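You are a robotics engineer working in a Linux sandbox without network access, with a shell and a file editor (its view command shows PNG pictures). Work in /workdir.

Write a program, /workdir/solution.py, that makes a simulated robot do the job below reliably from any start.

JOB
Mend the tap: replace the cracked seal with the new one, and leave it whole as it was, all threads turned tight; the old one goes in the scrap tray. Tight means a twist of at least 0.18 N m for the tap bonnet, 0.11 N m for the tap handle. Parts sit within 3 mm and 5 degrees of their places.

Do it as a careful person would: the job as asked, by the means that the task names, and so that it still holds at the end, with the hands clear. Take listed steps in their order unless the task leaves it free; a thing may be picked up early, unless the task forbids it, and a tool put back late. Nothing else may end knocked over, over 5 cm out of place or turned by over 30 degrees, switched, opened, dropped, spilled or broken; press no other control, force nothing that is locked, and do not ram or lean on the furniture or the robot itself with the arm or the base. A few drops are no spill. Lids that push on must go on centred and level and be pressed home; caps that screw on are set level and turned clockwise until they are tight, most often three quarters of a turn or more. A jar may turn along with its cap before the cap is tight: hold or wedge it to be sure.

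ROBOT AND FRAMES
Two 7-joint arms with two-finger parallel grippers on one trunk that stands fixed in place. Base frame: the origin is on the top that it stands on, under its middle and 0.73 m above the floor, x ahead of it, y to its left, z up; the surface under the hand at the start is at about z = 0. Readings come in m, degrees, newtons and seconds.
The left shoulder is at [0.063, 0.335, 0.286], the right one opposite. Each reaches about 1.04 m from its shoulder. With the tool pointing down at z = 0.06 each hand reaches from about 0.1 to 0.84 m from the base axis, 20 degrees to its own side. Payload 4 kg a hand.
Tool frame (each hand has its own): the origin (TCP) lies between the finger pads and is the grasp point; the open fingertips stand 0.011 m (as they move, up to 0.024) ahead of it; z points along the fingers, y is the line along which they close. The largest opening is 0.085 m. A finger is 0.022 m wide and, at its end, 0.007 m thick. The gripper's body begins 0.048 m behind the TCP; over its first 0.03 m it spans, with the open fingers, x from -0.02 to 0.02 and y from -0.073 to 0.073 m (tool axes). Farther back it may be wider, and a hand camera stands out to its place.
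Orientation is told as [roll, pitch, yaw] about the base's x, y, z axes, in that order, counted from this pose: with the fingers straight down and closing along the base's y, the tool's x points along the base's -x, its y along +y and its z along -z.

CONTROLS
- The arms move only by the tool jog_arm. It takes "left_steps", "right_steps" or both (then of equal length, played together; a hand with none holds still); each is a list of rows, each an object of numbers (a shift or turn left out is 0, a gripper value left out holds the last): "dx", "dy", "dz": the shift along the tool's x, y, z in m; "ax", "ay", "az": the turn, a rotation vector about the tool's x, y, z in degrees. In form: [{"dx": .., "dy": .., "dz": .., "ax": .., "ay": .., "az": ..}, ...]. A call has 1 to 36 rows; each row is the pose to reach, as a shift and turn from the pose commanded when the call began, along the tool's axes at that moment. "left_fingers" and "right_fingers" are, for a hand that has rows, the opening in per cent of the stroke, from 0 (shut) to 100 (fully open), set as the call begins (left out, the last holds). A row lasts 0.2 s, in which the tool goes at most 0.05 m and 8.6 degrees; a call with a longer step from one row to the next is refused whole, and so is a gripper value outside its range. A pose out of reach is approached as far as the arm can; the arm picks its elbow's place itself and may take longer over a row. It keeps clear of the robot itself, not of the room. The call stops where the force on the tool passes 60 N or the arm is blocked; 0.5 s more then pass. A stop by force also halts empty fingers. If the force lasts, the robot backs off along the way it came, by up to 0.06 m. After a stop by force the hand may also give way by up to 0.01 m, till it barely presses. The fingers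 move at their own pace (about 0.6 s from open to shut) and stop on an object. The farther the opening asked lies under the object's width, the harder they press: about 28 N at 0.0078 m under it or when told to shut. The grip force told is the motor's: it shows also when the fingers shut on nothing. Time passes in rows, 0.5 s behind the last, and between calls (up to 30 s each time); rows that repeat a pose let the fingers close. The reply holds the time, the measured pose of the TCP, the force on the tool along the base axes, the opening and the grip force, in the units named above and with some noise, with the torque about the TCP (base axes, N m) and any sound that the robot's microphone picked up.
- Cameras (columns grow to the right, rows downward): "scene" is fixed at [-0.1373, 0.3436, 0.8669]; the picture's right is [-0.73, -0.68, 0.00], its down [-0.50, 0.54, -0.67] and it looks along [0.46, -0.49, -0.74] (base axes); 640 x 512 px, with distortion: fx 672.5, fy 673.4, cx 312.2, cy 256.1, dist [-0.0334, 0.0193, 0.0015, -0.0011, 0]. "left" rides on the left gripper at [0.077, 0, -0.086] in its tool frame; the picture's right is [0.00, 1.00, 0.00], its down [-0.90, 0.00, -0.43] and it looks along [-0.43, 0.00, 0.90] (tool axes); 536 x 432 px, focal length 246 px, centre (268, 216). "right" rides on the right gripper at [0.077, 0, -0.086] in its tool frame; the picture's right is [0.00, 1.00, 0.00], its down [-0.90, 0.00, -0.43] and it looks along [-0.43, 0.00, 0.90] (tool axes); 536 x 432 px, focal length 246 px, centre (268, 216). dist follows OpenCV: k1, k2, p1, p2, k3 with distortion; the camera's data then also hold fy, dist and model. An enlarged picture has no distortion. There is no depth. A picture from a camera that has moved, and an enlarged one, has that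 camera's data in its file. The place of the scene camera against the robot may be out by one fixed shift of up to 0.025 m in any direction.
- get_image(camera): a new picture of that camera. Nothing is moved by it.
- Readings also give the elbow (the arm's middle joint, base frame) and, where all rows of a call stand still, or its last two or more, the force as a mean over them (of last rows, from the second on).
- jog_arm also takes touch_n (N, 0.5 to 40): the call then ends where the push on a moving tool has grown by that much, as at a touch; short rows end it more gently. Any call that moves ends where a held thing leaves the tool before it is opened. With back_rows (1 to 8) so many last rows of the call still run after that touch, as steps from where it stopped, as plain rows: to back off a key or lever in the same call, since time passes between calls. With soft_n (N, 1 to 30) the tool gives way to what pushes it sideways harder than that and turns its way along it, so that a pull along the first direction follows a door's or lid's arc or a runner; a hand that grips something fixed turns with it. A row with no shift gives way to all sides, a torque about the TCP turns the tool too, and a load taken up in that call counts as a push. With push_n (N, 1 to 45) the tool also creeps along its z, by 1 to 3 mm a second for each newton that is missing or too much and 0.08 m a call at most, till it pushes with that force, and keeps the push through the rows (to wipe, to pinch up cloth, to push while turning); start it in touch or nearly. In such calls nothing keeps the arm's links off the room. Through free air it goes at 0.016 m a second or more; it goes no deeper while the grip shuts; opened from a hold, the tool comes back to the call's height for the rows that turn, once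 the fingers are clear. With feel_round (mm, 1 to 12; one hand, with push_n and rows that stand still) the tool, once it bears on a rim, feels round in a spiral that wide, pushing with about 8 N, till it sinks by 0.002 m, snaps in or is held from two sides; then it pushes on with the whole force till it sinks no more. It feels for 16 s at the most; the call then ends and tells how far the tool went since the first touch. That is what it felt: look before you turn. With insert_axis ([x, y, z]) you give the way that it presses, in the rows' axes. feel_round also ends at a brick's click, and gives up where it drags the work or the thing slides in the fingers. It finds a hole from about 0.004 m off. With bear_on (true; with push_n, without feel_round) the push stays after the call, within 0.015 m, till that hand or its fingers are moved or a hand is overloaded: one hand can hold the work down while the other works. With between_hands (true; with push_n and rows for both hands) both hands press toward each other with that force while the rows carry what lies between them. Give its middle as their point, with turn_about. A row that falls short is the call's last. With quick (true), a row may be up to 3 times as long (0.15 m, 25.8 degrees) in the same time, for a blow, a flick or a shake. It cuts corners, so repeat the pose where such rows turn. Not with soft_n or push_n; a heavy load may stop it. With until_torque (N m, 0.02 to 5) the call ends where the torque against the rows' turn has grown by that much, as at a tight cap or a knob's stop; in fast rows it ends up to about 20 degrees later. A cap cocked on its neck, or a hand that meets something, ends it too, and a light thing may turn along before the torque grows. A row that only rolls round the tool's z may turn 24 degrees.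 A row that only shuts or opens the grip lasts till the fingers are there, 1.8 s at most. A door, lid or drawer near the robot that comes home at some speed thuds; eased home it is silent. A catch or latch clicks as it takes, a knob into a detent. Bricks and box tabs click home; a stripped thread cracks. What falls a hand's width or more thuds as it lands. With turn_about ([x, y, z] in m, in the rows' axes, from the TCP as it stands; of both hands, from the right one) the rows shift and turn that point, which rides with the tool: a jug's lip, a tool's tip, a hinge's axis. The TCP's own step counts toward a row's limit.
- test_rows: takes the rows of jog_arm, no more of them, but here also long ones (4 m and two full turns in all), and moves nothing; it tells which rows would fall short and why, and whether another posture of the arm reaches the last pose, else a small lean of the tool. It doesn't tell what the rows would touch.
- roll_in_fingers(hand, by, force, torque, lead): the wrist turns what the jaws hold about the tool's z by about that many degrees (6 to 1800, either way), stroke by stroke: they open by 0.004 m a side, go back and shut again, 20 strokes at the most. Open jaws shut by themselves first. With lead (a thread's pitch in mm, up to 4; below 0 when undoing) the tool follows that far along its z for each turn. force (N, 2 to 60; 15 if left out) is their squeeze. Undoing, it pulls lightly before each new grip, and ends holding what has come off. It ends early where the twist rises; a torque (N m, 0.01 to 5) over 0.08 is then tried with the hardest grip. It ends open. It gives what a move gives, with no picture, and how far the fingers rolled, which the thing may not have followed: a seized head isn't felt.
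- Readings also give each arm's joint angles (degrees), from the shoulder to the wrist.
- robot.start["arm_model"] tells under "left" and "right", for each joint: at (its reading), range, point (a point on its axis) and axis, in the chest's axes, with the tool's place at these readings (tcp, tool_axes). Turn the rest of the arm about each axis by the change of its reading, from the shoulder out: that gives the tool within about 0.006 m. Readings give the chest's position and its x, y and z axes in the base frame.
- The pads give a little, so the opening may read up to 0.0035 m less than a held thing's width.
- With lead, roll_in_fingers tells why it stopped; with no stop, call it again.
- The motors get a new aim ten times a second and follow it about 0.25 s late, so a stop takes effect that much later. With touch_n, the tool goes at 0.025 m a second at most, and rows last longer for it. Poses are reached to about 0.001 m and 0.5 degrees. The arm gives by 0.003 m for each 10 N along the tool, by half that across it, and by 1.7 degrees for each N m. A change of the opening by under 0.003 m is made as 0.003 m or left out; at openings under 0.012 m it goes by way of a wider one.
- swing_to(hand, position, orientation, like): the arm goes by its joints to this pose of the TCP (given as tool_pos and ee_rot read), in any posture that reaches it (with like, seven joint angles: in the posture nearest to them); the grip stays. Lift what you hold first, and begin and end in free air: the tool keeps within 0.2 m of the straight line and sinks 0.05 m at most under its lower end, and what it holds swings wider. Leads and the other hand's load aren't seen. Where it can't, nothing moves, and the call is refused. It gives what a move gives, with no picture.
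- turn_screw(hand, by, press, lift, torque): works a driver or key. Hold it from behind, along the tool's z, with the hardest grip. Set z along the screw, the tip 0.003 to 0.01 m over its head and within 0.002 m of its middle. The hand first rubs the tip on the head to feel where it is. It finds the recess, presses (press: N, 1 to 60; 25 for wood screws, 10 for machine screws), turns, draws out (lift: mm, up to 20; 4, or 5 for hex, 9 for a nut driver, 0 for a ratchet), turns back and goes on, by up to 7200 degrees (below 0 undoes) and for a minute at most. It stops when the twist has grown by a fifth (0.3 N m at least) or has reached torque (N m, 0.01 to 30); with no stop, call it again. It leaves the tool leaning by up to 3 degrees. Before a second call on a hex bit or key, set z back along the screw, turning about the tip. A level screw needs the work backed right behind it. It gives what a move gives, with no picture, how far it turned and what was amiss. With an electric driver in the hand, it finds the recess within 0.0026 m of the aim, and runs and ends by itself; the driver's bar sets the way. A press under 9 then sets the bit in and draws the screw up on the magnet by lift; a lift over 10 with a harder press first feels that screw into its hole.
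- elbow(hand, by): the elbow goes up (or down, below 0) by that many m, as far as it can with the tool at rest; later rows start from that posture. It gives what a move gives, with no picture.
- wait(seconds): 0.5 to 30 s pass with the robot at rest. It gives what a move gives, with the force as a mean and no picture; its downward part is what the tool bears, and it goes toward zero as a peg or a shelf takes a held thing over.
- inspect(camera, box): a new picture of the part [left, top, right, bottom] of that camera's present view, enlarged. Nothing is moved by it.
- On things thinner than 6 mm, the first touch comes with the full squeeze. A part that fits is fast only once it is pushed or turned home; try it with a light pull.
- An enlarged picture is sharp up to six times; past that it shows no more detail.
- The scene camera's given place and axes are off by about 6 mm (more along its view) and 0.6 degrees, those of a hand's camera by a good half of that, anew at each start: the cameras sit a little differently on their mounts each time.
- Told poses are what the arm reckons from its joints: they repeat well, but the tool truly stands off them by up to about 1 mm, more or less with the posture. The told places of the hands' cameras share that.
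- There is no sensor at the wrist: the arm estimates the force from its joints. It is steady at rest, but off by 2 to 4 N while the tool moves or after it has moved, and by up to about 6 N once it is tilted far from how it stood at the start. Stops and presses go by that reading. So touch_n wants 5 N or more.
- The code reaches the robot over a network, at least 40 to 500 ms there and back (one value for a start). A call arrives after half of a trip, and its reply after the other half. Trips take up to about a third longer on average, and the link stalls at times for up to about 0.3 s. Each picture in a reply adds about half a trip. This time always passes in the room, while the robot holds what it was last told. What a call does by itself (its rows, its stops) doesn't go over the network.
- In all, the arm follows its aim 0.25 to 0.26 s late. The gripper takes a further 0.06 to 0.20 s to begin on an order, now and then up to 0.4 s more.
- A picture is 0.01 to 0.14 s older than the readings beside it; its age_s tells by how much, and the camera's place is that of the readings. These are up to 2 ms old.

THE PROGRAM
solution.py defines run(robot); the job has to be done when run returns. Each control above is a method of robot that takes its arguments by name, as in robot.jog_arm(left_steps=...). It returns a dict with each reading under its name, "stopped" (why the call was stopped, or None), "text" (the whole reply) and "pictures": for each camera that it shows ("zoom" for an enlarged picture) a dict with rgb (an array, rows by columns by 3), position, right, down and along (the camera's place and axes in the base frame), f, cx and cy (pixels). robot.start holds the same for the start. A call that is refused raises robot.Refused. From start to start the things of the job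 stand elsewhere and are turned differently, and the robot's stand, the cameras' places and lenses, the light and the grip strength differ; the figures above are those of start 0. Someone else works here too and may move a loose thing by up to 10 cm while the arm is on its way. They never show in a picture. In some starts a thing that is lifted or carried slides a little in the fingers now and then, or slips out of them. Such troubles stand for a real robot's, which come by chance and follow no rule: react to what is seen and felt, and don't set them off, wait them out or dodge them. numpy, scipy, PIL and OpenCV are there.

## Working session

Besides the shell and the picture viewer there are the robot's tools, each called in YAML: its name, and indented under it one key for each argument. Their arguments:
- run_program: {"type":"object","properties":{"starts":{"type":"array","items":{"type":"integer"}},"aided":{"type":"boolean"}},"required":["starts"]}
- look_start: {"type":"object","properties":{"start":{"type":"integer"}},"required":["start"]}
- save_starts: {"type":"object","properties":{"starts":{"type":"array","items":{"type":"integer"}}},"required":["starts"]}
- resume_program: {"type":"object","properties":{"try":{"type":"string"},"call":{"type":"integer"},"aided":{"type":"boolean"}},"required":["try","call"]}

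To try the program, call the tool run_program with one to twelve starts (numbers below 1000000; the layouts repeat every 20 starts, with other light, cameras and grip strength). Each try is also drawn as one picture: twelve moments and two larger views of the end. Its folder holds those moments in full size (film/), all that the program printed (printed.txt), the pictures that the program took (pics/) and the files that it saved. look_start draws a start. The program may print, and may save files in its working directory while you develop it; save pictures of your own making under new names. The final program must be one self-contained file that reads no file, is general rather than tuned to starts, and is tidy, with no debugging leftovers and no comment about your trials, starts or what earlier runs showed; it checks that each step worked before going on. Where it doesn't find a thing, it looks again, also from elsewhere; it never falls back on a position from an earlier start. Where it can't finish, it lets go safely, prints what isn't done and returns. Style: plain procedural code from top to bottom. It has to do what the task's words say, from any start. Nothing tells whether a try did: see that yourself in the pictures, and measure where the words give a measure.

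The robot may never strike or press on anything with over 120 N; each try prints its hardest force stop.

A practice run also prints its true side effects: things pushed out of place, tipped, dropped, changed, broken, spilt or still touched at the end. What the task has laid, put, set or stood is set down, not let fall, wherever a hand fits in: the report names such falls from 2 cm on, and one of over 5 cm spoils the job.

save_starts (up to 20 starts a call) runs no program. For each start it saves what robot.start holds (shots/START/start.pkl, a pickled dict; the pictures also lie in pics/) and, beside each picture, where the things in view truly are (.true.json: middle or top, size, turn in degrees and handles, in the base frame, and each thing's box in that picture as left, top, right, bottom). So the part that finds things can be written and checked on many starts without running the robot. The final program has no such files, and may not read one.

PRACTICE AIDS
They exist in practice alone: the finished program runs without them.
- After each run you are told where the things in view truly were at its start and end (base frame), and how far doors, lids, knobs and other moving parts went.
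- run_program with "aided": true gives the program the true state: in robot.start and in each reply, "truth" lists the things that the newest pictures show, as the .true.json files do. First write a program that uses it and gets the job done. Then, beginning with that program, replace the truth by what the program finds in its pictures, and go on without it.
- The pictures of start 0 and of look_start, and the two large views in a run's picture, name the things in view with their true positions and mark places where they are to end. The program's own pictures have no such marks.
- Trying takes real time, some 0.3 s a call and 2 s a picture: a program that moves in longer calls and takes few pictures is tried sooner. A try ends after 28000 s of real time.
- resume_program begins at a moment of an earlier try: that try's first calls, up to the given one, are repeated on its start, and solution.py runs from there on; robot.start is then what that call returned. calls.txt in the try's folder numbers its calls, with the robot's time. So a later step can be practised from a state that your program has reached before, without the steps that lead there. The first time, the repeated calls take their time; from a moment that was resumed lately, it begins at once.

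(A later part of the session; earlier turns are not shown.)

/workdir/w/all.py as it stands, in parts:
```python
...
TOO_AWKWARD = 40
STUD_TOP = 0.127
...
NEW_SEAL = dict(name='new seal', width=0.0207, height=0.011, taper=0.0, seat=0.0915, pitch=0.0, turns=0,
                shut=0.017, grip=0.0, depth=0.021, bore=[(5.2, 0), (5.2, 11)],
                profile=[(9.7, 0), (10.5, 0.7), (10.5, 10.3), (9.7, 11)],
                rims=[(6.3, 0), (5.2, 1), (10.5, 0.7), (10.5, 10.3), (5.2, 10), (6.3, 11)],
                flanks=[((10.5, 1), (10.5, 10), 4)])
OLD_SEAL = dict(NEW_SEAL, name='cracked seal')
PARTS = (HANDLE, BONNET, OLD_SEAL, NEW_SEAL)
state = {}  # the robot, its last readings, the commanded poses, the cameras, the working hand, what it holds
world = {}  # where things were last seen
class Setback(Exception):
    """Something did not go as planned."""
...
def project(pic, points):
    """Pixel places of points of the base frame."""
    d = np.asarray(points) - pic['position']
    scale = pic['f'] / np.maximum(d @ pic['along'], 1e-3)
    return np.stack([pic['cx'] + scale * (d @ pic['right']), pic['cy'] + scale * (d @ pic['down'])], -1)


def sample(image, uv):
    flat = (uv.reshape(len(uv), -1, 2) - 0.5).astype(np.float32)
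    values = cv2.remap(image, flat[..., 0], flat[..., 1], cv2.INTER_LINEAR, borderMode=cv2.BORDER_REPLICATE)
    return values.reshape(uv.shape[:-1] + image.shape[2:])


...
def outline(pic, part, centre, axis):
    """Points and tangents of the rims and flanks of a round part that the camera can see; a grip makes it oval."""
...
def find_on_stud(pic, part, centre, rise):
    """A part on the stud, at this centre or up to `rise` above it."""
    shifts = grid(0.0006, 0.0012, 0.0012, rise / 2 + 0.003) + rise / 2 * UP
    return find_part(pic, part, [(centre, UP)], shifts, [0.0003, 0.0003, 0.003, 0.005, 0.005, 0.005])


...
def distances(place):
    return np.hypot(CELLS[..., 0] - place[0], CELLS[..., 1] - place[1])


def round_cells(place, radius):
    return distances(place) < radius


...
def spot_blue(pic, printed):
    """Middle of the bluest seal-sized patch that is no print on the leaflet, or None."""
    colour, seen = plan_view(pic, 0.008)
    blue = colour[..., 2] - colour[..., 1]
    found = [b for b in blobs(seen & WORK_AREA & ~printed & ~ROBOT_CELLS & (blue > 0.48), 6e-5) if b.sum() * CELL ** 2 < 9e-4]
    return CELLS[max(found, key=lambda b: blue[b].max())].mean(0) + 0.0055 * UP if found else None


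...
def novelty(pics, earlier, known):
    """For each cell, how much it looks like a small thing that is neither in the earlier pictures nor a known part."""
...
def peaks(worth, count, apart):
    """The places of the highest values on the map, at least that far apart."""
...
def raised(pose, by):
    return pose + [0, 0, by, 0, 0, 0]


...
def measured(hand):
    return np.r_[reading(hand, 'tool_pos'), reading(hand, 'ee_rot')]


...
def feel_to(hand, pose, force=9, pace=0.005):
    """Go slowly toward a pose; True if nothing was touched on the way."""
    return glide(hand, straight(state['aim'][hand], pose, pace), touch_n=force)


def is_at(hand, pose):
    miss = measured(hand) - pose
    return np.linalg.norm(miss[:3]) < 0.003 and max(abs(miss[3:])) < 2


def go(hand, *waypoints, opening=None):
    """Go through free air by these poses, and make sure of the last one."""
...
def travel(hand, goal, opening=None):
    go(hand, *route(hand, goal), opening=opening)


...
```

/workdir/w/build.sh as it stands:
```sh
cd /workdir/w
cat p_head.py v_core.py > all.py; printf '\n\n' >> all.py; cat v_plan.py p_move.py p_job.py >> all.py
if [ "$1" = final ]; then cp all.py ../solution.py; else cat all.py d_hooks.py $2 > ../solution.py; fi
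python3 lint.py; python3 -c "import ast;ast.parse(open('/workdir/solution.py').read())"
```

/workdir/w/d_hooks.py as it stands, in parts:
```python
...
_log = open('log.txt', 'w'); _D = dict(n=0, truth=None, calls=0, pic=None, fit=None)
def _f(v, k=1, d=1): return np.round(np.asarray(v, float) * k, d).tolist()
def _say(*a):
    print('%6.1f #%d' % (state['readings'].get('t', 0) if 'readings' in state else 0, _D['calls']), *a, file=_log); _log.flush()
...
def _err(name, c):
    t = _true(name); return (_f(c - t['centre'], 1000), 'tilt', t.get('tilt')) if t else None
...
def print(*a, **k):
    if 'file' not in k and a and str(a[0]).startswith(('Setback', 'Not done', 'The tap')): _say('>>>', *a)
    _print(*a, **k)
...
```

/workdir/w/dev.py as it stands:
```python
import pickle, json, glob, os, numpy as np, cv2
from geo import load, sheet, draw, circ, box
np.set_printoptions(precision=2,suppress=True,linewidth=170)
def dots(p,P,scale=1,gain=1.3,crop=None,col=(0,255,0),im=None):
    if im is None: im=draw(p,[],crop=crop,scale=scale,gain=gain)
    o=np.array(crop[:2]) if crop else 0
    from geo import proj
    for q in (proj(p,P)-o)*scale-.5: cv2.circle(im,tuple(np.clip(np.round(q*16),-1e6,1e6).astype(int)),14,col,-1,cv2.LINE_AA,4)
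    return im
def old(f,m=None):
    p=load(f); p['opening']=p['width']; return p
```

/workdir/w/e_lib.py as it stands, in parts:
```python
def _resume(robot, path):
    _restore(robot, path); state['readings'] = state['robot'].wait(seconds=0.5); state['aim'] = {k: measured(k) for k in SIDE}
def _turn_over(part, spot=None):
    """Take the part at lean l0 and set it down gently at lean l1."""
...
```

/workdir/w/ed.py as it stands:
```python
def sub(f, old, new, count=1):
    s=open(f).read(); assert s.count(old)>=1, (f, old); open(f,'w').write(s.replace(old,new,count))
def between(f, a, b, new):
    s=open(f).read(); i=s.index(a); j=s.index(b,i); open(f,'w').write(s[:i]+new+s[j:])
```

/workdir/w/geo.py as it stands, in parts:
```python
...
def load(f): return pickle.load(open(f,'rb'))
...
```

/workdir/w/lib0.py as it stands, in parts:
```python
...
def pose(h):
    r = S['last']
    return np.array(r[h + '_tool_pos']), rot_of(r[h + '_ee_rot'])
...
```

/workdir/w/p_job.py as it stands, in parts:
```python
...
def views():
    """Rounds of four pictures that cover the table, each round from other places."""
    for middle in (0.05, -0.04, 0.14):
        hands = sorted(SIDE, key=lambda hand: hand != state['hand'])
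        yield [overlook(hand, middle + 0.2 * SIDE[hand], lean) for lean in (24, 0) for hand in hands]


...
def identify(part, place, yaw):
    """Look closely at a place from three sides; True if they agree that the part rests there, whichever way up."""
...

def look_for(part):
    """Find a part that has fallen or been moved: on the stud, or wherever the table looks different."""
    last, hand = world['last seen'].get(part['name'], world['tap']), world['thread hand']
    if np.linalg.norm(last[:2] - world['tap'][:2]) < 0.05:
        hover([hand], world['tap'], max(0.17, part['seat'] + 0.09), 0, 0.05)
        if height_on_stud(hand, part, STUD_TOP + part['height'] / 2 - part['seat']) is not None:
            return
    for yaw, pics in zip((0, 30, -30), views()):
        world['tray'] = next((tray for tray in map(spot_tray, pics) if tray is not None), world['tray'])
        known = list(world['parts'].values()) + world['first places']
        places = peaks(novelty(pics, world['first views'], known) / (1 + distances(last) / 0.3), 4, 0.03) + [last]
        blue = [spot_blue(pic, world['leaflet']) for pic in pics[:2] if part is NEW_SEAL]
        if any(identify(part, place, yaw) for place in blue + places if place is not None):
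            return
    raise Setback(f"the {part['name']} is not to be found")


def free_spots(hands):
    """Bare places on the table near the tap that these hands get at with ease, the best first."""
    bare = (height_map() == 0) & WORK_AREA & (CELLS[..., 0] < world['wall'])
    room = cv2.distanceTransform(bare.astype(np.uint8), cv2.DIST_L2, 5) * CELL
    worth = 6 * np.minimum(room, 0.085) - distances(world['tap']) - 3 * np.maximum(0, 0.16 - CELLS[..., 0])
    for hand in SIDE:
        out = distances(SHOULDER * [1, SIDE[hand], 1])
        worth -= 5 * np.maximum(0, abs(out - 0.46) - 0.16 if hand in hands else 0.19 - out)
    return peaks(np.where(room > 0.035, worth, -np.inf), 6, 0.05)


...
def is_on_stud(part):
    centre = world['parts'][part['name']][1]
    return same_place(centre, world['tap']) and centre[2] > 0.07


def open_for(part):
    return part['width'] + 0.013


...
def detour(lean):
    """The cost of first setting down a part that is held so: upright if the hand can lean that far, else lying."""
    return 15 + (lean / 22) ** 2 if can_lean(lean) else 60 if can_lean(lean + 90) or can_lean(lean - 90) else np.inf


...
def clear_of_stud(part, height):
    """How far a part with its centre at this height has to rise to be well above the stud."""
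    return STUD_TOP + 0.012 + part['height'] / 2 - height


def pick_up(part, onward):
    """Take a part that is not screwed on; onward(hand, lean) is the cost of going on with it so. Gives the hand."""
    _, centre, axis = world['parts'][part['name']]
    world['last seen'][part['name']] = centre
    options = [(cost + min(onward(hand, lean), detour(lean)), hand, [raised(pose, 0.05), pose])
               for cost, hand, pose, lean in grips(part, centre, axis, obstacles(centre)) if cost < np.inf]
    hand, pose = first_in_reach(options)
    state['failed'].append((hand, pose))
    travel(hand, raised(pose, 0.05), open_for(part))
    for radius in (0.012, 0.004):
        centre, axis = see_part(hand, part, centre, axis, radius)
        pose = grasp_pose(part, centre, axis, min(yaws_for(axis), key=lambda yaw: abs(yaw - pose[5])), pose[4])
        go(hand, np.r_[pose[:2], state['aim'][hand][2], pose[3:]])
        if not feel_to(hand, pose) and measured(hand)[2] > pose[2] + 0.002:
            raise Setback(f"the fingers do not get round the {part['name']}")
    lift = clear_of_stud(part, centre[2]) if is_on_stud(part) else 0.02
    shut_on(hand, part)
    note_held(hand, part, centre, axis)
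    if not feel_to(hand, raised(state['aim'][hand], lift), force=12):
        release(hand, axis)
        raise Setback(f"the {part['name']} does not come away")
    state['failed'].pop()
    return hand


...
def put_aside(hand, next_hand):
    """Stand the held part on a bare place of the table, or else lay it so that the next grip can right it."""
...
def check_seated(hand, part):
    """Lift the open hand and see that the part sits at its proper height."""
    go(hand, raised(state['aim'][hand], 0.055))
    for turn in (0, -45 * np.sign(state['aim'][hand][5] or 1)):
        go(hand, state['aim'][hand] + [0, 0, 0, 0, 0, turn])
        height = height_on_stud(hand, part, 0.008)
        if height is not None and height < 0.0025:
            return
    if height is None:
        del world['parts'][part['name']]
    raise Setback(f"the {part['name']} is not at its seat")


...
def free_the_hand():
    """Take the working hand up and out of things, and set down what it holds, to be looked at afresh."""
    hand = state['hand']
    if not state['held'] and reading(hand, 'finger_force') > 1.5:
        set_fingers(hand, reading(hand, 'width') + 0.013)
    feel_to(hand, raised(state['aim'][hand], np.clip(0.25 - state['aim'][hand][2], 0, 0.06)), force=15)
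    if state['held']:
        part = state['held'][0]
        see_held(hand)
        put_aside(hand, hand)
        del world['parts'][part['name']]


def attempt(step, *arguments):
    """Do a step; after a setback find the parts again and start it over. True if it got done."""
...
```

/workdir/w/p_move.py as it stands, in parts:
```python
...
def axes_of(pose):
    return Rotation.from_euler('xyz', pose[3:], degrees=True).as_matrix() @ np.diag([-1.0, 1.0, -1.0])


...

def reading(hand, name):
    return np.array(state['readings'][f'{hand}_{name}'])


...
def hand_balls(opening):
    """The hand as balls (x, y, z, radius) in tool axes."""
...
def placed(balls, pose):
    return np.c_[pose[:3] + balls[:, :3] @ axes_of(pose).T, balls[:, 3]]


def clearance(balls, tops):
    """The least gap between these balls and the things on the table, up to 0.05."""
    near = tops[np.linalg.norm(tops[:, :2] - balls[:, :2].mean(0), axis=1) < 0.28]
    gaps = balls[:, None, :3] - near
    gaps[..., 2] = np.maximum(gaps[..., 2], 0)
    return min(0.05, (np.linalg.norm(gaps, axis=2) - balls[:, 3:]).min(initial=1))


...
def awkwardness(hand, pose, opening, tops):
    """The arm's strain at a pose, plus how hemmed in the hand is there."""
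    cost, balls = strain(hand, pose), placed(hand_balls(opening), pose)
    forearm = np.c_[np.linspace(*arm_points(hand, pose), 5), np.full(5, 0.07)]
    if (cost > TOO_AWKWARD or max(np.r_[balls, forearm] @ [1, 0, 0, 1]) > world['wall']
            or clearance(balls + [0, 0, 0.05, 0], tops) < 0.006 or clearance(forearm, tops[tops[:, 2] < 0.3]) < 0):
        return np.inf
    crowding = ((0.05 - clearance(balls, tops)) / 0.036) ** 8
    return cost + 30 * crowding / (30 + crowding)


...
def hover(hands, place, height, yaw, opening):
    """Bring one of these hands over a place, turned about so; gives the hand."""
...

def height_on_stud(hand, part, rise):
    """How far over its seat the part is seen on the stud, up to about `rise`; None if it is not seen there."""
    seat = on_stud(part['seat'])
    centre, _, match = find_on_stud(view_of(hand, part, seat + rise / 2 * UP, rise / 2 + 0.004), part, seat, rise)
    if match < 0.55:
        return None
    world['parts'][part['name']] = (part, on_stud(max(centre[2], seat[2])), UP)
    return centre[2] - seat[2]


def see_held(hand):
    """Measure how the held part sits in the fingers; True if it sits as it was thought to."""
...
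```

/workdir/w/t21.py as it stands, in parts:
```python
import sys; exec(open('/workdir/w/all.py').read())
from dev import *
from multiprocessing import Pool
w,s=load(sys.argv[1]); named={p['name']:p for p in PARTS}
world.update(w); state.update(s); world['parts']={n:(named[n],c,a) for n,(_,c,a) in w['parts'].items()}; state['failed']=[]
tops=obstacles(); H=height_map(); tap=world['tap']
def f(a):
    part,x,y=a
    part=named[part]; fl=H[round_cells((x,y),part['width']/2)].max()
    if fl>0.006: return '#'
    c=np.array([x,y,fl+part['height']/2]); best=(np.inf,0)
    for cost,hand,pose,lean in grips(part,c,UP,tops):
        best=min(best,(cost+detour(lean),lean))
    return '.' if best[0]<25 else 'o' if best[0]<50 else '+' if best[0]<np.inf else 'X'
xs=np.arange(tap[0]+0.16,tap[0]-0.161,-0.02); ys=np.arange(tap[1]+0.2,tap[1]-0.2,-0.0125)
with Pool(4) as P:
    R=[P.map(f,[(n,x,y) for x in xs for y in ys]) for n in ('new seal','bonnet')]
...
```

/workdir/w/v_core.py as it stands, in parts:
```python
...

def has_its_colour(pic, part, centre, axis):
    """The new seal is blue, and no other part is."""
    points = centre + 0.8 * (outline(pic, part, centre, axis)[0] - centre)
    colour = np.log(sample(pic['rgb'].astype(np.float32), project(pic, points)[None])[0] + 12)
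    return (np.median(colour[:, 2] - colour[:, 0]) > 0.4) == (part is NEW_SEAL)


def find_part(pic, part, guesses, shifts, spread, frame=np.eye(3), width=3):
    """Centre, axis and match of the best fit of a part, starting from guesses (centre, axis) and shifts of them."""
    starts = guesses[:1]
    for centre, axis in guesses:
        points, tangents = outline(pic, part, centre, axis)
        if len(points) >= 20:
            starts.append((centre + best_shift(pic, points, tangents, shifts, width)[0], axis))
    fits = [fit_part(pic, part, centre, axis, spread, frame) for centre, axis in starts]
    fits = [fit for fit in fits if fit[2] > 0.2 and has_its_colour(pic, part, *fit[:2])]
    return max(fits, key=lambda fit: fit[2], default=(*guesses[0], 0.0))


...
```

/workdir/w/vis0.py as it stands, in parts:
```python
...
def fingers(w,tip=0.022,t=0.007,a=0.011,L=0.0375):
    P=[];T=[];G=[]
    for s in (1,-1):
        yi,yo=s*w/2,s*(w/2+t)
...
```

View /workdir/runs/031_start11/film.png

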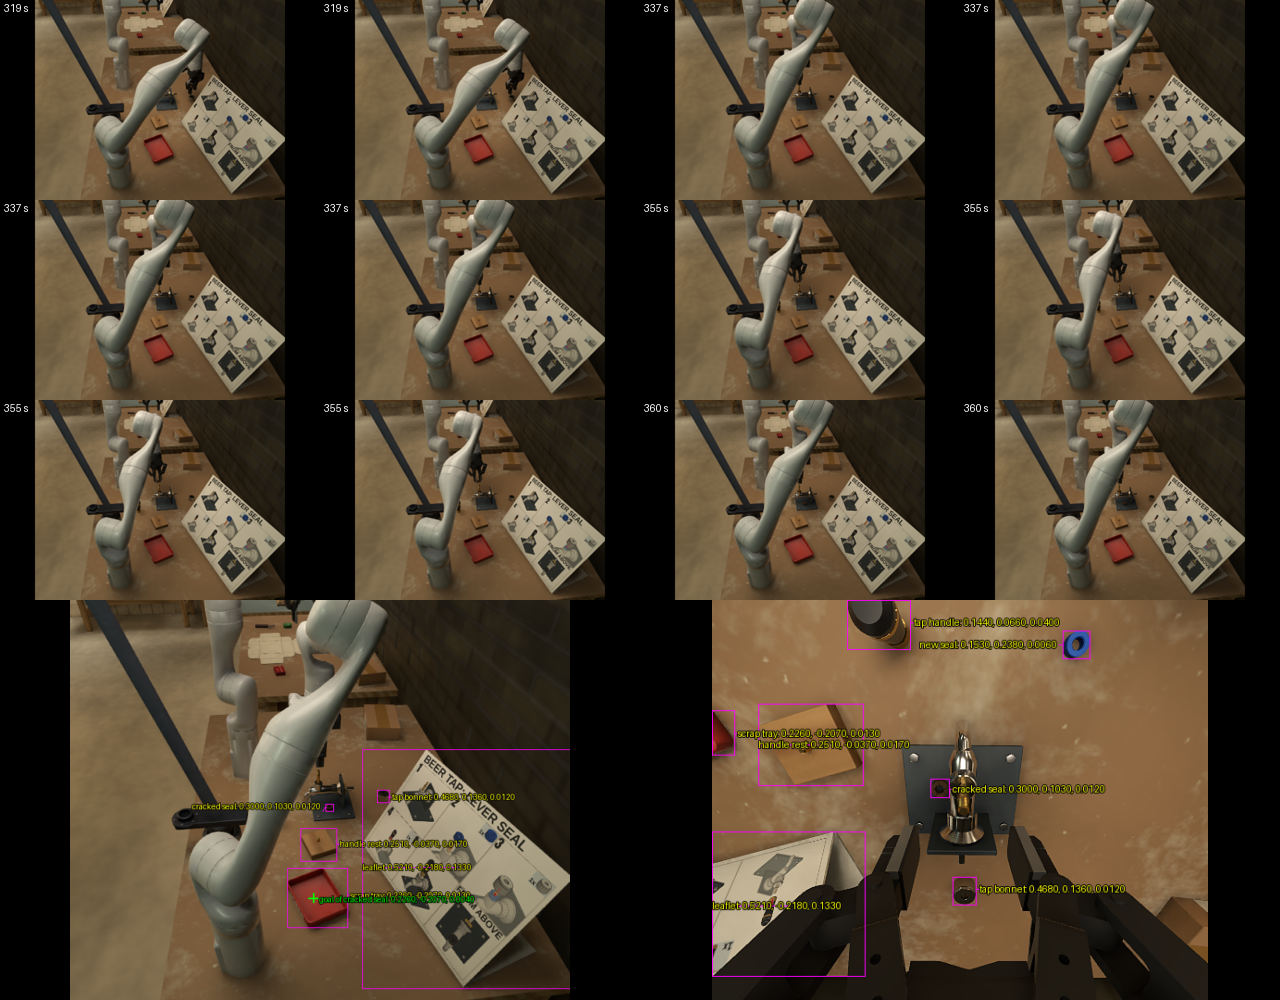

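```bash
cd /workdir/w; python3 - <<'E'
from ed import *
sub('p_move.py',"""def reading(hand, name):""","""def backed(pose, by):
    \"\"\"The pose drawn back along the fingers.\"\"\"
    return np.r_[pose[:3] - by * axes_of(pose)[:, 2], pose[3:]]


def reading(hand, name):""")
sub('p_move.py',"""    if (cost > TOO_AWKWARD or max(np.r_[balls, forearm] @ [1, 0, 0, 1]) > world['wall']
            or clearance(balls + [0, 0, 0.05, 0], tops) < 0.006 or clearance(forearm, tops[tops[:, 2] < 0.3]) < 0):
""","""    before = placed(hand_balls(opening), backed(pose, 0.05))
    if (cost > TOO_AWKWARD or max(np.r_[balls, before, forearm] @ [1, 0, 0, 1]) > world['wall']
            or clearance(before, tops) < 0.006 or clearance(forearm, tops[tops[:, 2] < 0.3]) < 0):
""")
sub('t21.py',"xs=np.arange(tap[0]+0.16,tap[0]-0.161,-0.02); ys=np.arange(tap[1]+0.2,tap[1]-0.2,-0.0125)","xs=np.arange(tap[0]+0.13,tap[0]-0.08,-0.02); ys=np.arange(tap[1]+0.07,tap[1]-0.075,-0.01)")
sub('t21.py',"fl=H[round_cells((x,y),part['width']/2)].max()","fl=H[round_cells((x,y),part['width']/2)].min()")
sub('t21.py',"Pool(4)","Pool(2)")
E
sh build.sh; time python3 t21.py ../runs/029_start11/ck_138.pkl; cat ../data/s0/things.json | head -c 1500
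```

```text
undefined set() unused {None} long [1226] lines 1421
0.40 ..........ooooo   ..........ooooo
0.38 .......oooooooo   ..........ooooo
0.36 ...oooo#oX+oooo   ...oooo.oXXoooo
0.34 ....ooo#Xooo...   ....oooX+ooooo.
0.32 ...ooo+#oooo...   ...ooooXXooo...
0.30 ....ooo#ooo....   ...oooXooooo...
0.28 ....ooo#ooo....   ....oo+oooo....
0.26 .....oo#oo.....   .....oo.oo.....
0.24 .....oo#oo.....   .....oo.oo.....
0.22 .....oo#oo.....   ......o.o......
0.20 ...............   ...............
{"new seal": {"name": "new seal", "centre": [0.259, 0.038, 0.006], "size": [0.021, 0.021, 0.011], "yaw": -177.0, "tilt": 0, "foot_top_z": [0.0, 0.011]}, "tap bonnet": {"name": "tap bonnet", "centre": [0.32, 0.13, 0.089], "size": [0.035, 0.035, 0.023], "yaw": -90.0, "tilt": 0, "foot_top_z": [0.078, 0.101]}, "tap handle": {"name": "tap handle", "centre": [0.32, 0.13, 0.154], "size": [0.031, 0.031, 0.079], "yaw": -90.0, "tilt": 0, "foot_top_z": [0.114, 0.193]}, "drip scrap": {"name": "drip scrap", "top": [0.244, -0.181, 0.004], "size": [0.124, 0.094], "yaw": -76.0}, "leaflet": {"name": "leaflet", "centre": [0.535, -0.191, 0.133], "size": [0.42, 0.193, 0.265], "yaw": -84.0, "tilt": 0, "foot_top_z": [0.0, 0.265]}, "handle rest": {"name": "handle rest", "centre": [0.338, -0.011, 0.017], "size": [0.08, 0.07, 0.033], "yaw": -69.0, "tilt": 0, "foot_top_z": [0.0, 0.033]}, "scrap tray": {"name": "scrap tray", "centre": [0.244, -0.181, 0.013], "size": [0.13, 0.1, 0.025], "yaw": -76.0, "tilt": 0, "foot_top_z": [0.0, 0.025]}}
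real	1m33.427s
user	3m2.070s
sys	0m0.221s
```

```bash
cd /workdir/w; python3 - <<'E'
from ed import *
sub('p_job.py',"detour(lean)), hand, [raised(pose, 0.05), pose])","detour(lean)), hand, [backed(pose, 0.05), pose])")
sub('p_job.py',"    travel(hand, raised(pose, 0.05), open_for(part))\n    for radius","    travel(hand, backed(pose, 0.05), open_for(part))\n    for radius")
sub('p_job.py',"""        go(hand, np.r_[pose[:2], state['aim'][hand][2], pose[3:]])
        if not feel_to(hand, pose) and measured(hand)[2] > pose[2] + 0.002:
            raise Setback(f"the fingers do not get round the {part['name']}")
    lift = clear_of_stud(part, centre[2]) if is_on_stud(part) else 0.02
""","""        go(hand, backed(pose, (pose - state['aim'][hand])[:3] @ axes_of(pose)[:, 2]))
        if not feel_to(hand, pose) and not is_at(hand, pose):
            raise Setback(f"the fingers do not get round the {part['name']}")
    away = raised(pose, clear_of_stud(part, centre[2])) if is_on_stud(part) else backed(pose, 0.04)
""")
sub('p_job.py',"if not feel_to(hand, raised(state['aim'][hand], lift), force=12):\n        release","if not feel_to(hand, away, force=12):\n        release")
sub('p_job.py',"""    feel_to(hand, raised(state['aim'][hand], np.clip(0.25 - state['aim'][hand][2], 0, 0.06)), force=15)
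""","""    by = np.clip(0.25 - state['aim'][hand][2], 0, 0.06)
    feel_to(hand, (raised if state['held'] else backed)(state['aim'][hand], by), force=15)
""")
E
cat e_lib.py > e24.py; cat >> e24.py <<'E'
def _lose(part):
    world['last seen'][part['name']] = world['parts'].pop(part['name'])[1] + [0.04, -0.05, 0.1]
    look_for(part); c = world['parts'][part['name']]; _say('FOUND', _f(c[1], 1000), _f(c[2], 1, 2), _err(part['name'], c[1]))
def run(robot):
    _resume(robot, '/workdir/runs/029_start11/ck_138.pkl')
    try:
        part = OLD_SEAL; state['hand'] = 'right'
        world['last seen'][part['name']] = np.array([.27, .14, .15]); del world['parts'][part['name']]
        look_for(part)
        world['tray'] = world['tray'] + [0.05, 0.05, 0.2]
        attempt(scrap_old_seal)
        _turn_over(NEW_SEAL); world['parts']['new seal'] = world['first places'][3]
        attempt(fit_new_seal)
    except Exception: print(_tb.format_exc()[-600:])
    _log.close()
E
sh build.sh x e24.py; tail -2 ../runs/031_start11/calls.txt
```

```text
undefined set() unused {None} long [1226] lines 1422
159 355.3 s test_rows
160 359.6 s jog_arm
```

resume_program:
  try: "031_start11"
  call: 160
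  aided: true

```text
start 11: the program ran to its end; ended at 561 s after 117 calls; force stops 0; side effects: drip seal is still touched; drip worn was dropped, not set down; picture: runs/032_start11/film.png
truly, at the start (base frame, m): new seal middle [0.153, 0.238, 0.006], turned 155.0 degrees; tap bonnet middle [0.27, 0.13, 0.089], turned -90.0 degrees; tap handle middle [0.27, 0.13, 0.154], turned -90.0 degrees; drip scrap top [0.226, -0.207, 0.004], turned -71.0 degrees; leaflet middle [0.521, -0.218, 0.133], turned -73.0 degrees; handle rest middle [0.251, -0.037, 0.017], turned -74.0 degrees; scrap tray middle [0.226, -0.207, 0.013], turned -71.0 degrees
truly, at the end (base frame, m): new seal middle [0.154, 0.237, 0.026], turned 153.0 degrees; tap bonnet middle [0.468, 0.136, 0.012], turned -150.0 degrees; tap handle middle [0.144, 0.066, 0.04], turned -109.0 degrees; cracked seal middle [0.254, -0.087, 0.011], turned -2.0 degrees; drip scrap top [0.226, -0.207, 0.004], turned -71.0 degrees; handle rest middle [0.251, -0.037, 0.017], turned -74.0 degrees; scrap tray middle [0.226, -0.207, 0.013], turned -71.0 degrees
Setback: the cracked seal is not between the fingers.
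Setback: the cracked seal is not between the fingers.
Setback: the cracked seal is not between the fingers.
Setback: the cracked seal is not between the fingers.
Setback: the cracked seal is not between the fingers.
Setback: the cracked seal is not between the fingers.
Setback: the cracked seal is not where it should be.
):
  File "solution.py", line 1554, in run
    _turn_over(NEW_SEAL); world['parts']['new seal'] = world['first places'][3]
    ~~~~~~~~~~^^^^^^^^^^
  File "solution.py", line 1533, in _turn_over
    _, p = first_in_reach(opts); ax = axes_of(p) @ state['held'][2]
           ~~~~~~~~~~~~~~^^^^^^
  File "solution.py", line 1461, in g
    before = state.get('held'); r = f(*a, **k)
                                    ~^^^^^^^^^
  File "solution.py", line 739, in first_in_reach
    raise Setback('neither arm has a clear way to the place')
<run_path>.Setback: neither arm has a clear way to the place
```

```bash
cd /workdir/runs; cut -c1-210 032_start11/log.txt | grep -v wide | sed -n 1,62p; cat ../w/show.py
```

```text
 360.8 #139 look_for ['cracked seal']
 360.8 #140 plan right [270.0, 129.0, 182.0] [0.0, 0.0, 0.0] cost 0.0
 360.8 #141   jog r travel 2 [270.2, 129.6, 181.5] [0.0, 0.0, -0.1] F [-0.8, -0.8, 2.0] Tz 0.09 w 50.3 0.0 el 0.61  
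 362.7 #142 stud cracked seal match 0.61 over seat [1.3, -0.2, 39.3] err None 001_stud_cracked_seal
 362.7 #142 STEP []
 362.7 #142 scrap_old_seal []
 362.7 #142 pick_up ['cracked seal']
 362.7 #143   jog r travel 20 [283.3, -550.1, 421.3] [0.1, -0.2, -99.9] F [-1.9, 0.2, 1.0] Tz 0.11 w 50.3 0.1 el 0.71  
 369.3 #144   jog r travel 2 [279.8, -549.4, 419.5] [-0.2, 0.0, -99.8] F [-3.0, 0.0, 1.4] Tz 0.16 w 50.3 0.1 el 0.71  
 370.5 #145 plan left [270.0, 129.0, 152.0] [0.0, 0.0, 15.0] cost 0.1
 370.5 #146   jog l travel 13 [269.5, 130.2, 202.4] [-0.2, -0.2, 14.9] F [-2.1, -0.7, 0.1] Tz 0.04 w 33.1 0.1 el 0.7  
 375.1 #147 see cracked seal match 0.47 [275.5, 123.7, 130.8] [-0.0, -0.0, 1.0] moved [5.6, -5.8, 0.0] err None 002_see_cracked_seal
 375.1 #148   jog l pick_up 2 [275.9, 124.3, 201.7] [-0.1, -0.2, 14.9] F [-2.4, 1.5, -0.2] Tz 0.16 w 33.1 0.1 el 0.7  
 376.8 #149   jog l feel_to 11 [275.5, 124.4, 151.6] [0.1, 0.4, 14.9] F [-0.9, -1.5, 1.1] Tz -0.03 w 33.1 0.0 el 0.68  
 379.7 #150 see cracked seal match 0.49 [275.3, 123.7, 130.8] [-0.0, -0.0, 1.0] moved [-0.2, -0.0, 0.0] err None 003_see_cracked_seal
 379.7 #151   jog l pick_up 2 [275.4, 123.5, 151.7] [0.1, 0.3, 14.9] F [-2.3, -0.9, -0.8] Tz 0.03 w 33.1 0.0 el 0.68  
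 382.1 #152   jog l feel_to 1 [275.2, 123.7, 151.6] [-0.1, -0.2, 14.9] F [-1.3, 0.8, 1.5] Tz 0.09 w 33.1 0.0 el 0.68  
 383.1 #153   jog l set_finge 1 [275.2, 123.7, 151.8] [-0.1, -0.2, 14.9] F [-1.8, 1.5, 1.2] Tz 0.09 w 17.5 0.3 el 0.68  
 384.5 #154   jog l set_finge 1 [275.2, 123.7, 151.7] [-0.1, -0.1, 14.9] F [-1.9, 0.9, 0.7] Tz 0.08 w 33.5 0.0 el 0.68  
 385.9 #154 >>> Setback: the cracked seal is not between the fingers.
 385.9 #154 free_the_hand []
 385.9 #155   jog l feel_to 12 [275.1, 123.3, 211.5] [-0.1, -0.2, 14.9] F [-0.4, -0.3, 0.1] Tz 0.01 w 33.5 0.0 el 0.7  
 389.0 #155 look_for ['cracked seal']
 389.0 #156   jog l travel 13 [278.7, 549.4, 420.2] [0.2, 0.1, 100.2] F [-0.4, -1.7, -0.4] Tz -0.05 w 33.5 0.0 el 0.71  
 392.7 #157 plan right [270.0, 129.0, 182.0] [0.0, 0.0, 0.0] cost 2.0
 392.7 #158   jog r travel 20 [268.6, 130.5, 182.8] [-0.1, 0.2, -0.1] F [0.2, -0.9, -0.1] Tz 0.06 w 50.3 0.0 el 0.6  
 398.0 #159 stud cracked seal match 0.59 over seat [-0.2, 0.0, -0.0] err None 004_stud_cracked_seal
 398.0 #159 scrap_old_seal []
 398.0 #159 pick_up ['cracked seal']
 398.0 #160   jog r travel 20 [281.6, -551.4, 417.7] [0.1, 0.1, -99.9] F [-0.5, -0.9, 1.2] Tz 0.07 w 50.3 0.0 el 0.71  
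 404.4 #161   jog r travel 2 [280.4, -549.3, 420.0] [0.1, 0.0, -99.8] F [-1.0, -1.6, 0.8] Tz -0.02 w 50.3 0.0 el 0.71  
 405.5 #162 plan left [270.0, 129.0, 112.0] [0.0, 0.0, 15.0] cost 1.1
 405.5 #163   jog l travel 15 [269.0, 129.0, 161.9] [-0.1, 0.1, 15.3] F [-1.3, -0.1, 1.7] Tz -0.01 w 33.5 0.0 el 0.69  
 410.0 #164 see cracked seal match 0.48 [269.8, 129.8, 91.5] [0.0, -0.0, 1.0] moved [-0.1, 0.4, 0.0] err None 005_see_cracked_seal
 410.0 #165   jog l pick_up 2 [269.3, 129.9, 162.2] [-0.1, 0.0, 15.3] F [-1.5, -1.9, 2.3] Tz -0.01 w 33.5 0.1 el 0.69  
 411.7 #166   jog l feel_to 10 [269.8, 130.2, 112.3] [0.2, 0.0, 14.9] F [-1.9, -1.3, 1.2] Tz 0.11 w 33.5 0.0 el 0.67  
 414.5 #167 see cracked seal match 0.53 [268.9, 129.5, 91.5] [0.0, -0.0, 1.0] moved [-0.9, -0.3, 0.0] err None 006_see_cracked_seal
 414.5 #168   jog l pick_up 2 [269.2, 129.6, 112.6] [0.2, -0.1, 14.9] F [-1.0, 0.1, 2.4] Tz -0.02 w 33.5 0.0 el 0.67  
 416.2 #169   jog l feel_to 1 [269.2, 129.6, 112.6] [0.2, -0.1, 14.9] F [-1.0, -0.1, 2.6] Tz 0.01 w 33.5 0.0 el 0.67  
 417.2 #170   jog l set_finge 1 [269.2, 129.6, 112.5] [0.2, -0.1, 14.9] F [-0.9, -0.1, 2.5] Tz 0.0 w 17.5 0.0 el 0.67  
 418.4 #171   jog l set_finge 1 [269.2, 129.6, 112.5] [0.2, -0.1, 14.9] F [-1.0, -0.1, 2.4] Tz -0.01 w 33.5 0.1 el 0.67  
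 419.6 #171 >>> Setback: the cracked seal is not between the fingers.
 419.6 #171 free_the_hand []
 419.6 #172   jog l feel_to 12 [268.7, 129.7, 172.1] [0.2, -0.1, 14.9] F [-1.0, 1.2, -1.4] Tz -0.11 w 33.5 0.2 el 0.69  
 422.8 #172 look_for ['cracked seal']
 422.8 #173   jog l travel 14 [279.4, 550.4, 419.5] [0.2, 0.1, 100.0] F [-0.8, -2.4, -0.8] Tz 0.0 w 33.5 0.1 el 0.71  
 426.7 #174 plan right [270.0, 129.0, 182.0] [0.0, 0.0, 0.0] cost 2.0
 426.7 #175   jog r travel 20 [269.1, 130.4, 183.2] [-0.1, 0.3, 0.2] F [-1.6, -1.5, 1.8] Tz 0.14 w 50.3 0.0 el 0.6  
 432.0 #176 stud cracked seal match 0.60 over seat [1.3, 0.0, 39.8] err None 007_stud_cracked_seal
 432.0 #176 scrap_old_seal []
 432.0 #176 pick_up ['cracked seal']
 432.0 #177 plan right [270.0, 129.0, 152.0] [0.0, 0.0, 0.0] cost 0.2
 432.0 #178   jog r travel 2 [269.7, 128.9, 202.1] [0.4, -0.3, 0.1] F [-0.7, -0.2, 1.8] Tz -0.08 w 33.1 0.1 el 0.61  
 435.7 #179 see cracked seal match 0.59 [274.6, 128.7, 131.3] [-0.0, 0.0, 1.0] moved [4.7, -0.8, -0.0] err None 008_see_cracked_seal
 435.7 #180   jog r pick_up 2 [274.4, 128.6, 201.8] [0.1, -0.2, -0.3] F [-1.2, -1.2, 1.5] Tz 0.13 w 33.1 0.0 el 0.61  
 437.4 #181   jog r feel_to 10 [274.9, 128.8, 151.9] [0.1, -0.3, -0.2] F [-1.4, -0.9, 2.4] Tz 0.25 w 33.1 0.0 el 0.59  
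 440.2 #182 see cracked seal match 0.46 [274.4, 128.9, 131.3] [-0.0, 0.0, 1.0] moved [-0.3, 0.2, 0.0] err None 009_see_cracked_seal
 440.2 #183   jog r pick_up 2 [274.8, 128.8, 152.2] [0.1, -0.3, -0.3] F [-1.5, -0.8, 2.4] Tz 0.23 w 33.1 0.0 el 0.59  
 441.9 #184   jog r feel_to 1 [274.7, 128.6, 152.1] [0.2, 0.1, 0.1] F [-1.9, -0.6, 1.6] Tz 0.18 w 33.1 0.0 el 0.59  
 443.0 #185   jog r set_finge 1 [274.7, 128.9, 152.3] [0.2, 0.1, 0.1] F [-2.0, -0.5, 1.6] Tz 0.17 w 17.2 0.1 el 0.59  
 444.1 #186   jog r set_finge 1 [274.7, 128.9, 152.3] [0.2, 0.1, 0.1] F [-2.0, -0.5, 1.6] Tz 0.16 w 33.1 0.0 el 0.59  
 445.3 #186 >>> Setback: the cracked seal is not between the fingers.
import sys; exec(open('/workdir/w/p_head.py').read()); exec(open('/workdir/w/v_core.py').read())
from dev import *
P={p['name']:p for p in PARTS}
ims=[]
for f in sys.argv[2:]:
    p=load(f); im=None
    if 'fit' in p:
        c,a=p['fit'][:2]
        if 'held' in f: c,a=p['tool'][0]+p['tool'][1]@c,p['tool'][1]@a
        im=dots(p,outline(p,P[p['part']],c,a)[0])
    else: im=draw(p,[],scale=1,gain=1.2)
    cv2.putText(im,f.split('runs/')[-1][:-4]+(' %.2f'%p['fit'][2] if 'fit' in p and len(p['fit'])>2 else ''),(4,14),0,.5,(255,255,0),1,cv2.LINE_AA); ims.append(im)
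sheet(ims,int(sys.argv[1]))
```

```bash
cd /workdir/w; python3 show.py 3 ../runs/032_start11/00[1456]*.pkl ../runs/031_start11/00[12]*.pkl
```

```text
(no output)
```

View /workdir/w/m.png

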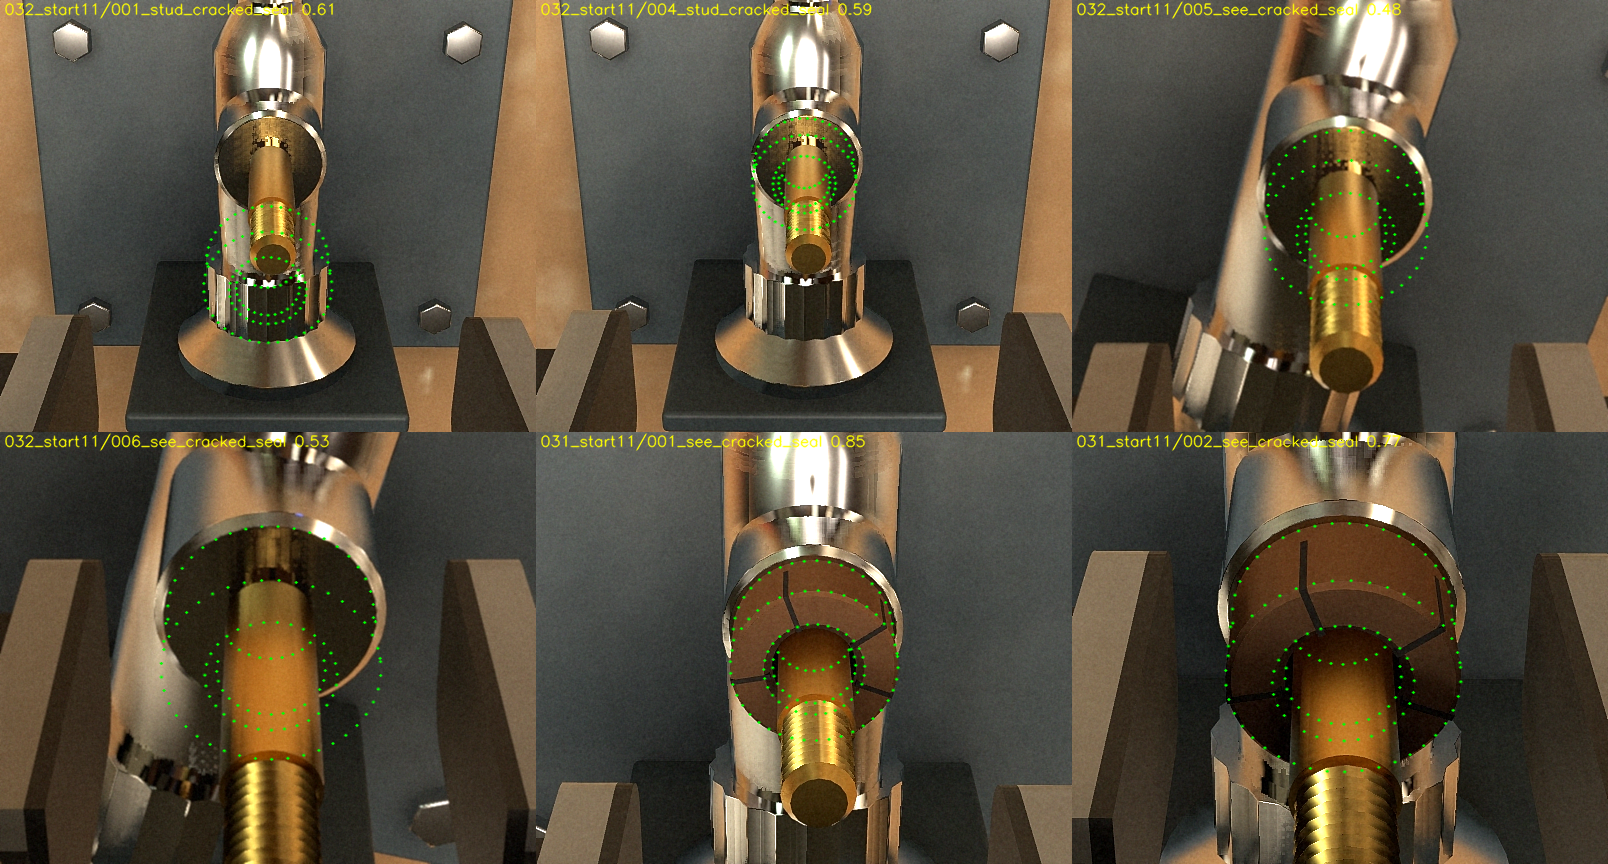

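```bash
cd /workdir/w; cat > t22.py <<'E'
import sys; exec(open('/workdir/w/all.py').read())
from dev import *
P={p['name']:p for p in PARTS}
def col(p,part,c,a):
    pts=c+0.8*(outline(p,part,c,a)[0]-c)
    k=np.log(sample(p['rgb'].astype(np.float32), project(p, pts)[None])[0] + 12)
    rg=k[:,0]-k[:,1]; gb=k[:,1]-k[:,2]
    return np.median(rg),np.median(gb),np.median(k[:,1]),np.median(abs(rg-np.median(rg))),np.median(abs(k[:,1]-np.median(k[:,1])))
for name in ('cracked seal','bonnet','handle'):
  T=[]
  for f in sorted(glob.glob('../runs/02[129]*/*_'+name.replace(' ','_')+'.pkl')):
    p=load(f)
    if p['fit'][2]<0.66: continue
    c,a=p['fit'][:2]
    if 'held' in f: c,a=p['tool'][0]+p['tool'][1]@c,p['tool'][1]@a
    T.append(col(p,P[name],c,a))
  print(name,len(T)); print(np.round(np.percentile(T,[0,3,50,97,100],axis=0),2))
for f in sorted(glob.glob('../runs/032*/*cracked*.pkl')):
    p=load(f)
    if p['fit'][2]<0.45: continue
    print(f[-28:],'%.2f'%p['fit'][2],np.round(p['fit'][0]*1000),np.round(col(p,OLD_SEAL,*p['fit'][:2]),2))
for f in sorted(glob.glob('../runs/032*/*stud_cracked*.pkl'))[:3]+sorted(glob.glob('../runs/029*/*stud_new*.pkl'))[:6]+sorted(glob.glob('../runs/029*/*stud_bon*.pkl'))[:6]:
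    p=load(f); c=p['guess'][0]
    print(f[-28:], [(q['name'],round(find_on_stud(p,q,np.r_[c[:2],q['seat']],STUD_TOP+q['height']/2-q['seat'])[2],2)) for q in PARTS])
E
python3 t22.py
```

```text
cracked seal 90
[[0.3  0.24 3.13 0.02 0.14]
 [0.32 0.25 3.24 0.03 0.15]
 [0.37 0.37 3.66 0.05 0.31]
 [0.43 0.52 4.23 0.07 0.42]
 [0.45 0.57 4.28 0.08 0.51]]
bonnet 207
[[-0.04 -0.01  3.34  0.01  0.01]
 [-0.01  0.07  3.45  0.03  0.08]
 [ 0.11  0.26  3.81  0.05  0.27]
 [ 0.19  0.35  4.51  0.08  0.65]
 [ 0.28  0.36  5.58  0.1   0.81]]
handle 201
[[-0.03  0.03  3.24  0.03  0.17]
 [ 0.02  0.12  3.5   0.05  0.22]
 [ 0.17  0.28  3.83  0.09  0.3 ]
 [ 0.27  0.37  4.13  0.13  0.44]
 [ 0.28  0.4   4.27  0.14  0.82]]
11/001_stud_cracked_seal.pkl 0.61 [271. 129. 131.] [0.12 0.24 4.17 0.05 0.43]
t11/002_see_cracked_seal.pkl 0.47 [276. 124. 131.] [0.13 0.27 3.95 0.04 0.31]
t11/003_see_cracked_seal.pkl 0.49 [275. 124. 131.] [0.14 0.27 4.16 0.06 0.47]
11/004_stud_cracked_seal.pkl 0.59 [270. 129.  91.] [0.23 0.45 4.22 0.07 0.35]
t11/005_see_cracked_seal.pkl 0.48 [270. 130.  92.] [0.27 0.47 4.12 0.09 0.47]
t11/006_see_cracked_seal.pkl 0.53 [269. 130.  92.] [0.25 0.48 3.99 0.14 0.41]
11/007_stud_cracked_seal.pkl 0.60 [271. 130. 131.] [0.1  0.26 4.22 0.05 0.45]
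t11/008_see_cracked_seal.pkl 0.59 [275. 129. 131.] [0.11 0.26 4.17 0.04 0.46]
t11/009_see_cracked_seal.pkl 0.46 [274. 129. 131.] [0.12 0.27 4.4  0.07 0.37]
11/010_stud_cracked_seal.pkl 0.62 [270. 129.  91.] [0.23 0.48 4.29 0.08 0.4 ]
t11/011_see_cracked_seal.pkl 0.60 [269. 129.  92.] [0.22 0.45 4.25 0.11 0.49]
t11/012_see_cracked_seal.pkl 0.58 [269. 129.  92.] [0.25 0.47 4.27 0.13 0.4 ]
11/013_stud_cracked_seal.pkl 0.57 [271. 129. 131.] [0.12 0.27 4.13 0.06 0.45]
t11/014_see_cracked_seal.pkl 0.51 [261. 119. 131.] [0.26 0.44 4.28 0.05 0.44]
t11/015_see_cracked_seal.pkl 0.50 [265. 115. 131.] [0.13 0.3  4.27 0.13 0.14]
11/016_stud_cracked_seal.pkl 0.60 [269. 130. 133.] [0.12 0.26 4.29 0.06 0.49]
t11/017_see_cracked_seal.pkl 0.49 [271. 139. 133.] [0.12 0.28 4.18 0.06 0.42]
t11/018_see_cracked_seal.pkl 0.49 [270. 139. 133.] [0.08 0.2  4.11 0.09 0.46]
11/019_stud_cracked_seal.pkl 0.69 [270. 130. 132.] [0.12 0.26 4.24 0.06 0.46]
11/001_stud_cracked_seal.pkl [('handle', np.float64(0.49)), ('bonnet', np.float64(0.49)), ('cracked seal', np.float64(0.61)), ('new seal', 0.0)]
11/004_stud_cracked_seal.pkl [('handle', np.float64(0.47)), ('bonnet', np.float64(0.52)), ('cracked seal', np.float64(0.59)), ('new seal', 0.0)]
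11/007_stud_cracked_seal.pkl [('handle', np.float64(0.52)), ('bonnet', np.float64(0.53)), ('cracked seal', np.float64(0.6)), ('new seal', 0.0)]
tart10/079_stud_new_seal.pkl [('handle', 0.0), ('bonnet', np.float64(0.33)), ('cracked seal', 0.0), ('new seal', np.float64(0.81))]
tart11/067_stud_new_seal.pkl [('handle', np.float64(0.36)), ('bonnet', np.float64(0.48)), ('cracked seal', 0.0), ('new seal', np.float64(0.81))]
tart13/030_stud_new_seal.pkl [('handle', np.float64(0.24)), ('bonnet', np.float64(0.35)), ('cracked seal', 0.0), ('new seal', np.float64(0.77))]
tart15/030_stud_new_seal.pkl [('handle', np.float64(0.25)), ('bonnet', np.float64(0.35)), ('cracked seal', 0.0), ('new seal', np.float64(0.82))]
tart18/029_stud_new_seal.pkl [('handle', 0.0), ('bonnet', np.float64(0.25)), ('cracked seal', 0.0), ('new seal', np.float64(0.75))]
tart19/029_stud_new_seal.pkl [('handle', np.float64(0.21)), ('bonnet', np.float64(0.23)), ('cracked seal', 0.0), ('new seal', np.float64(0.82))]
_start10/163_stud_bonnet.pkl [('handle', 0.0), ('bonnet', np.float64(0.76)), ('cracked seal', np.float64(0.41)), ('new seal', 0.0)]
_start11/116_stud_bonnet.pkl [('handle', np.float64(0.32)), ('bonnet', np.float64(0.83)), ('cracked seal', np.float64(0.59)), ('new seal', 0.0)]
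_start13/035_stud_bonnet.pkl [('handle', np.float64(0.23)), ('bonnet', np.float64(0.78)), ('cracked seal', np.float64(0.5)), ('new seal', 0.0)]
_start15/035_stud_bonnet.pkl [('handle', np.float64(0.21)), ('bonnet', np.float64(0.82)), ('cracked seal', np.float64(0.41)), ('new seal', 0.0)]
_start18/034_stud_bonnet.pkl [('handle', 0.0), ('bonnet', np.float64(0.69)), ('cracked seal', np.float64(0.34)), ('new seal', 0.0)]
_start19/034_stud_bonnet.pkl [('handle', 0.0), ('bonnet', np.float64(0.71)), ('cracked seal', np.float64(0.34)), ('new seal', 0.0)]
```

```bash
cd /workdir/w; python3 - <<'E'
from ed import *
between('v_core.py','def has_its_colour(','def find_part(','''def has_its_colour(pic, part, centre, axis):
    """The new seal is blue, and no other part is; the cracked one is a reddish brown."""
    points = centre + 0.8 * (outline(pic, part, centre, axis)[0] - centre)
    red, green, blue = np.log(sample(pic['rgb'].astype(np.float32), project(pic, points)[None])[0] + 12).T
    return (np.median(blue - red) > 0.4) == (part is NEW_SEAL) and (part is not OLD_SEAL or np.median(red - green) > 0.2)


''')
sub('p_move.py',"def height_on_stud(hand, part, rise):","def height_on_stud(hand, part, rise, least_match):")
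sub('p_move.py',"    if match < 0.55:\n        return None","    if match < least_match:\n        return None")
sub('p_job.py',"height_on_stud(hand, part, 0.008)","height_on_stud(hand, part, 0.008, 0.55)")
between('p_job.py','def look_for(','def free_spots(','''def seen_on_stud(part, least_match):
    hand = hover([world['thread hand']], world['tap'], max(0.16, part['seat'] + 0.08), 0, 0.05)
    return height_on_stud(hand, part, STUD_TOP + part['height'] / 2 - part['seat'], least_match) is not None


def look_for(part):
    """Find a part that has fallen or been moved: on the stud, or wherever the table looks different."""
    last = world['last seen'].get(part['name'], world['tap'])
    near_stud = np.linalg.norm(last[:2] - world['tap'][:2]) < 0.05
    if near_stud and seen_on_stud(part, 0.7):
        return
    for yaw, pics in zip((0, 30, -30), views()):
        world['tray'] = next((tray for tray in map(spot_tray, pics) if tray is not None), world['tray'])
        known = list(world['parts'].values()) + world['first places']
        places = peaks(novelty(pics, world['first views'], known) / (1 + distances(last) / 0.3), 4, 0.03) + [last]
        blue = [spot_blue(pic, world['leaflet']) for pic in pics[:2] if part is NEW_SEAL]
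        if any(identify(part, place, yaw) for place in blue + places if place is not None):
            return
    if not seen_on_stud(part, 0.55):
        raise Setback(f"the {part['name']} is not to be found")


''')
sub('e24.py',"_turn_over(NEW_SEAL); world","hand = pick_up(NEW_SEAL, lambda h, l: (l / 5) ** 2); see_held(hand); put_aside(hand, hand); _turn_over(NEW_SEAL); world")
E
sh build.sh x e24.py
```

```text
undefined set() unused {None} long [1231] lines 1427
```

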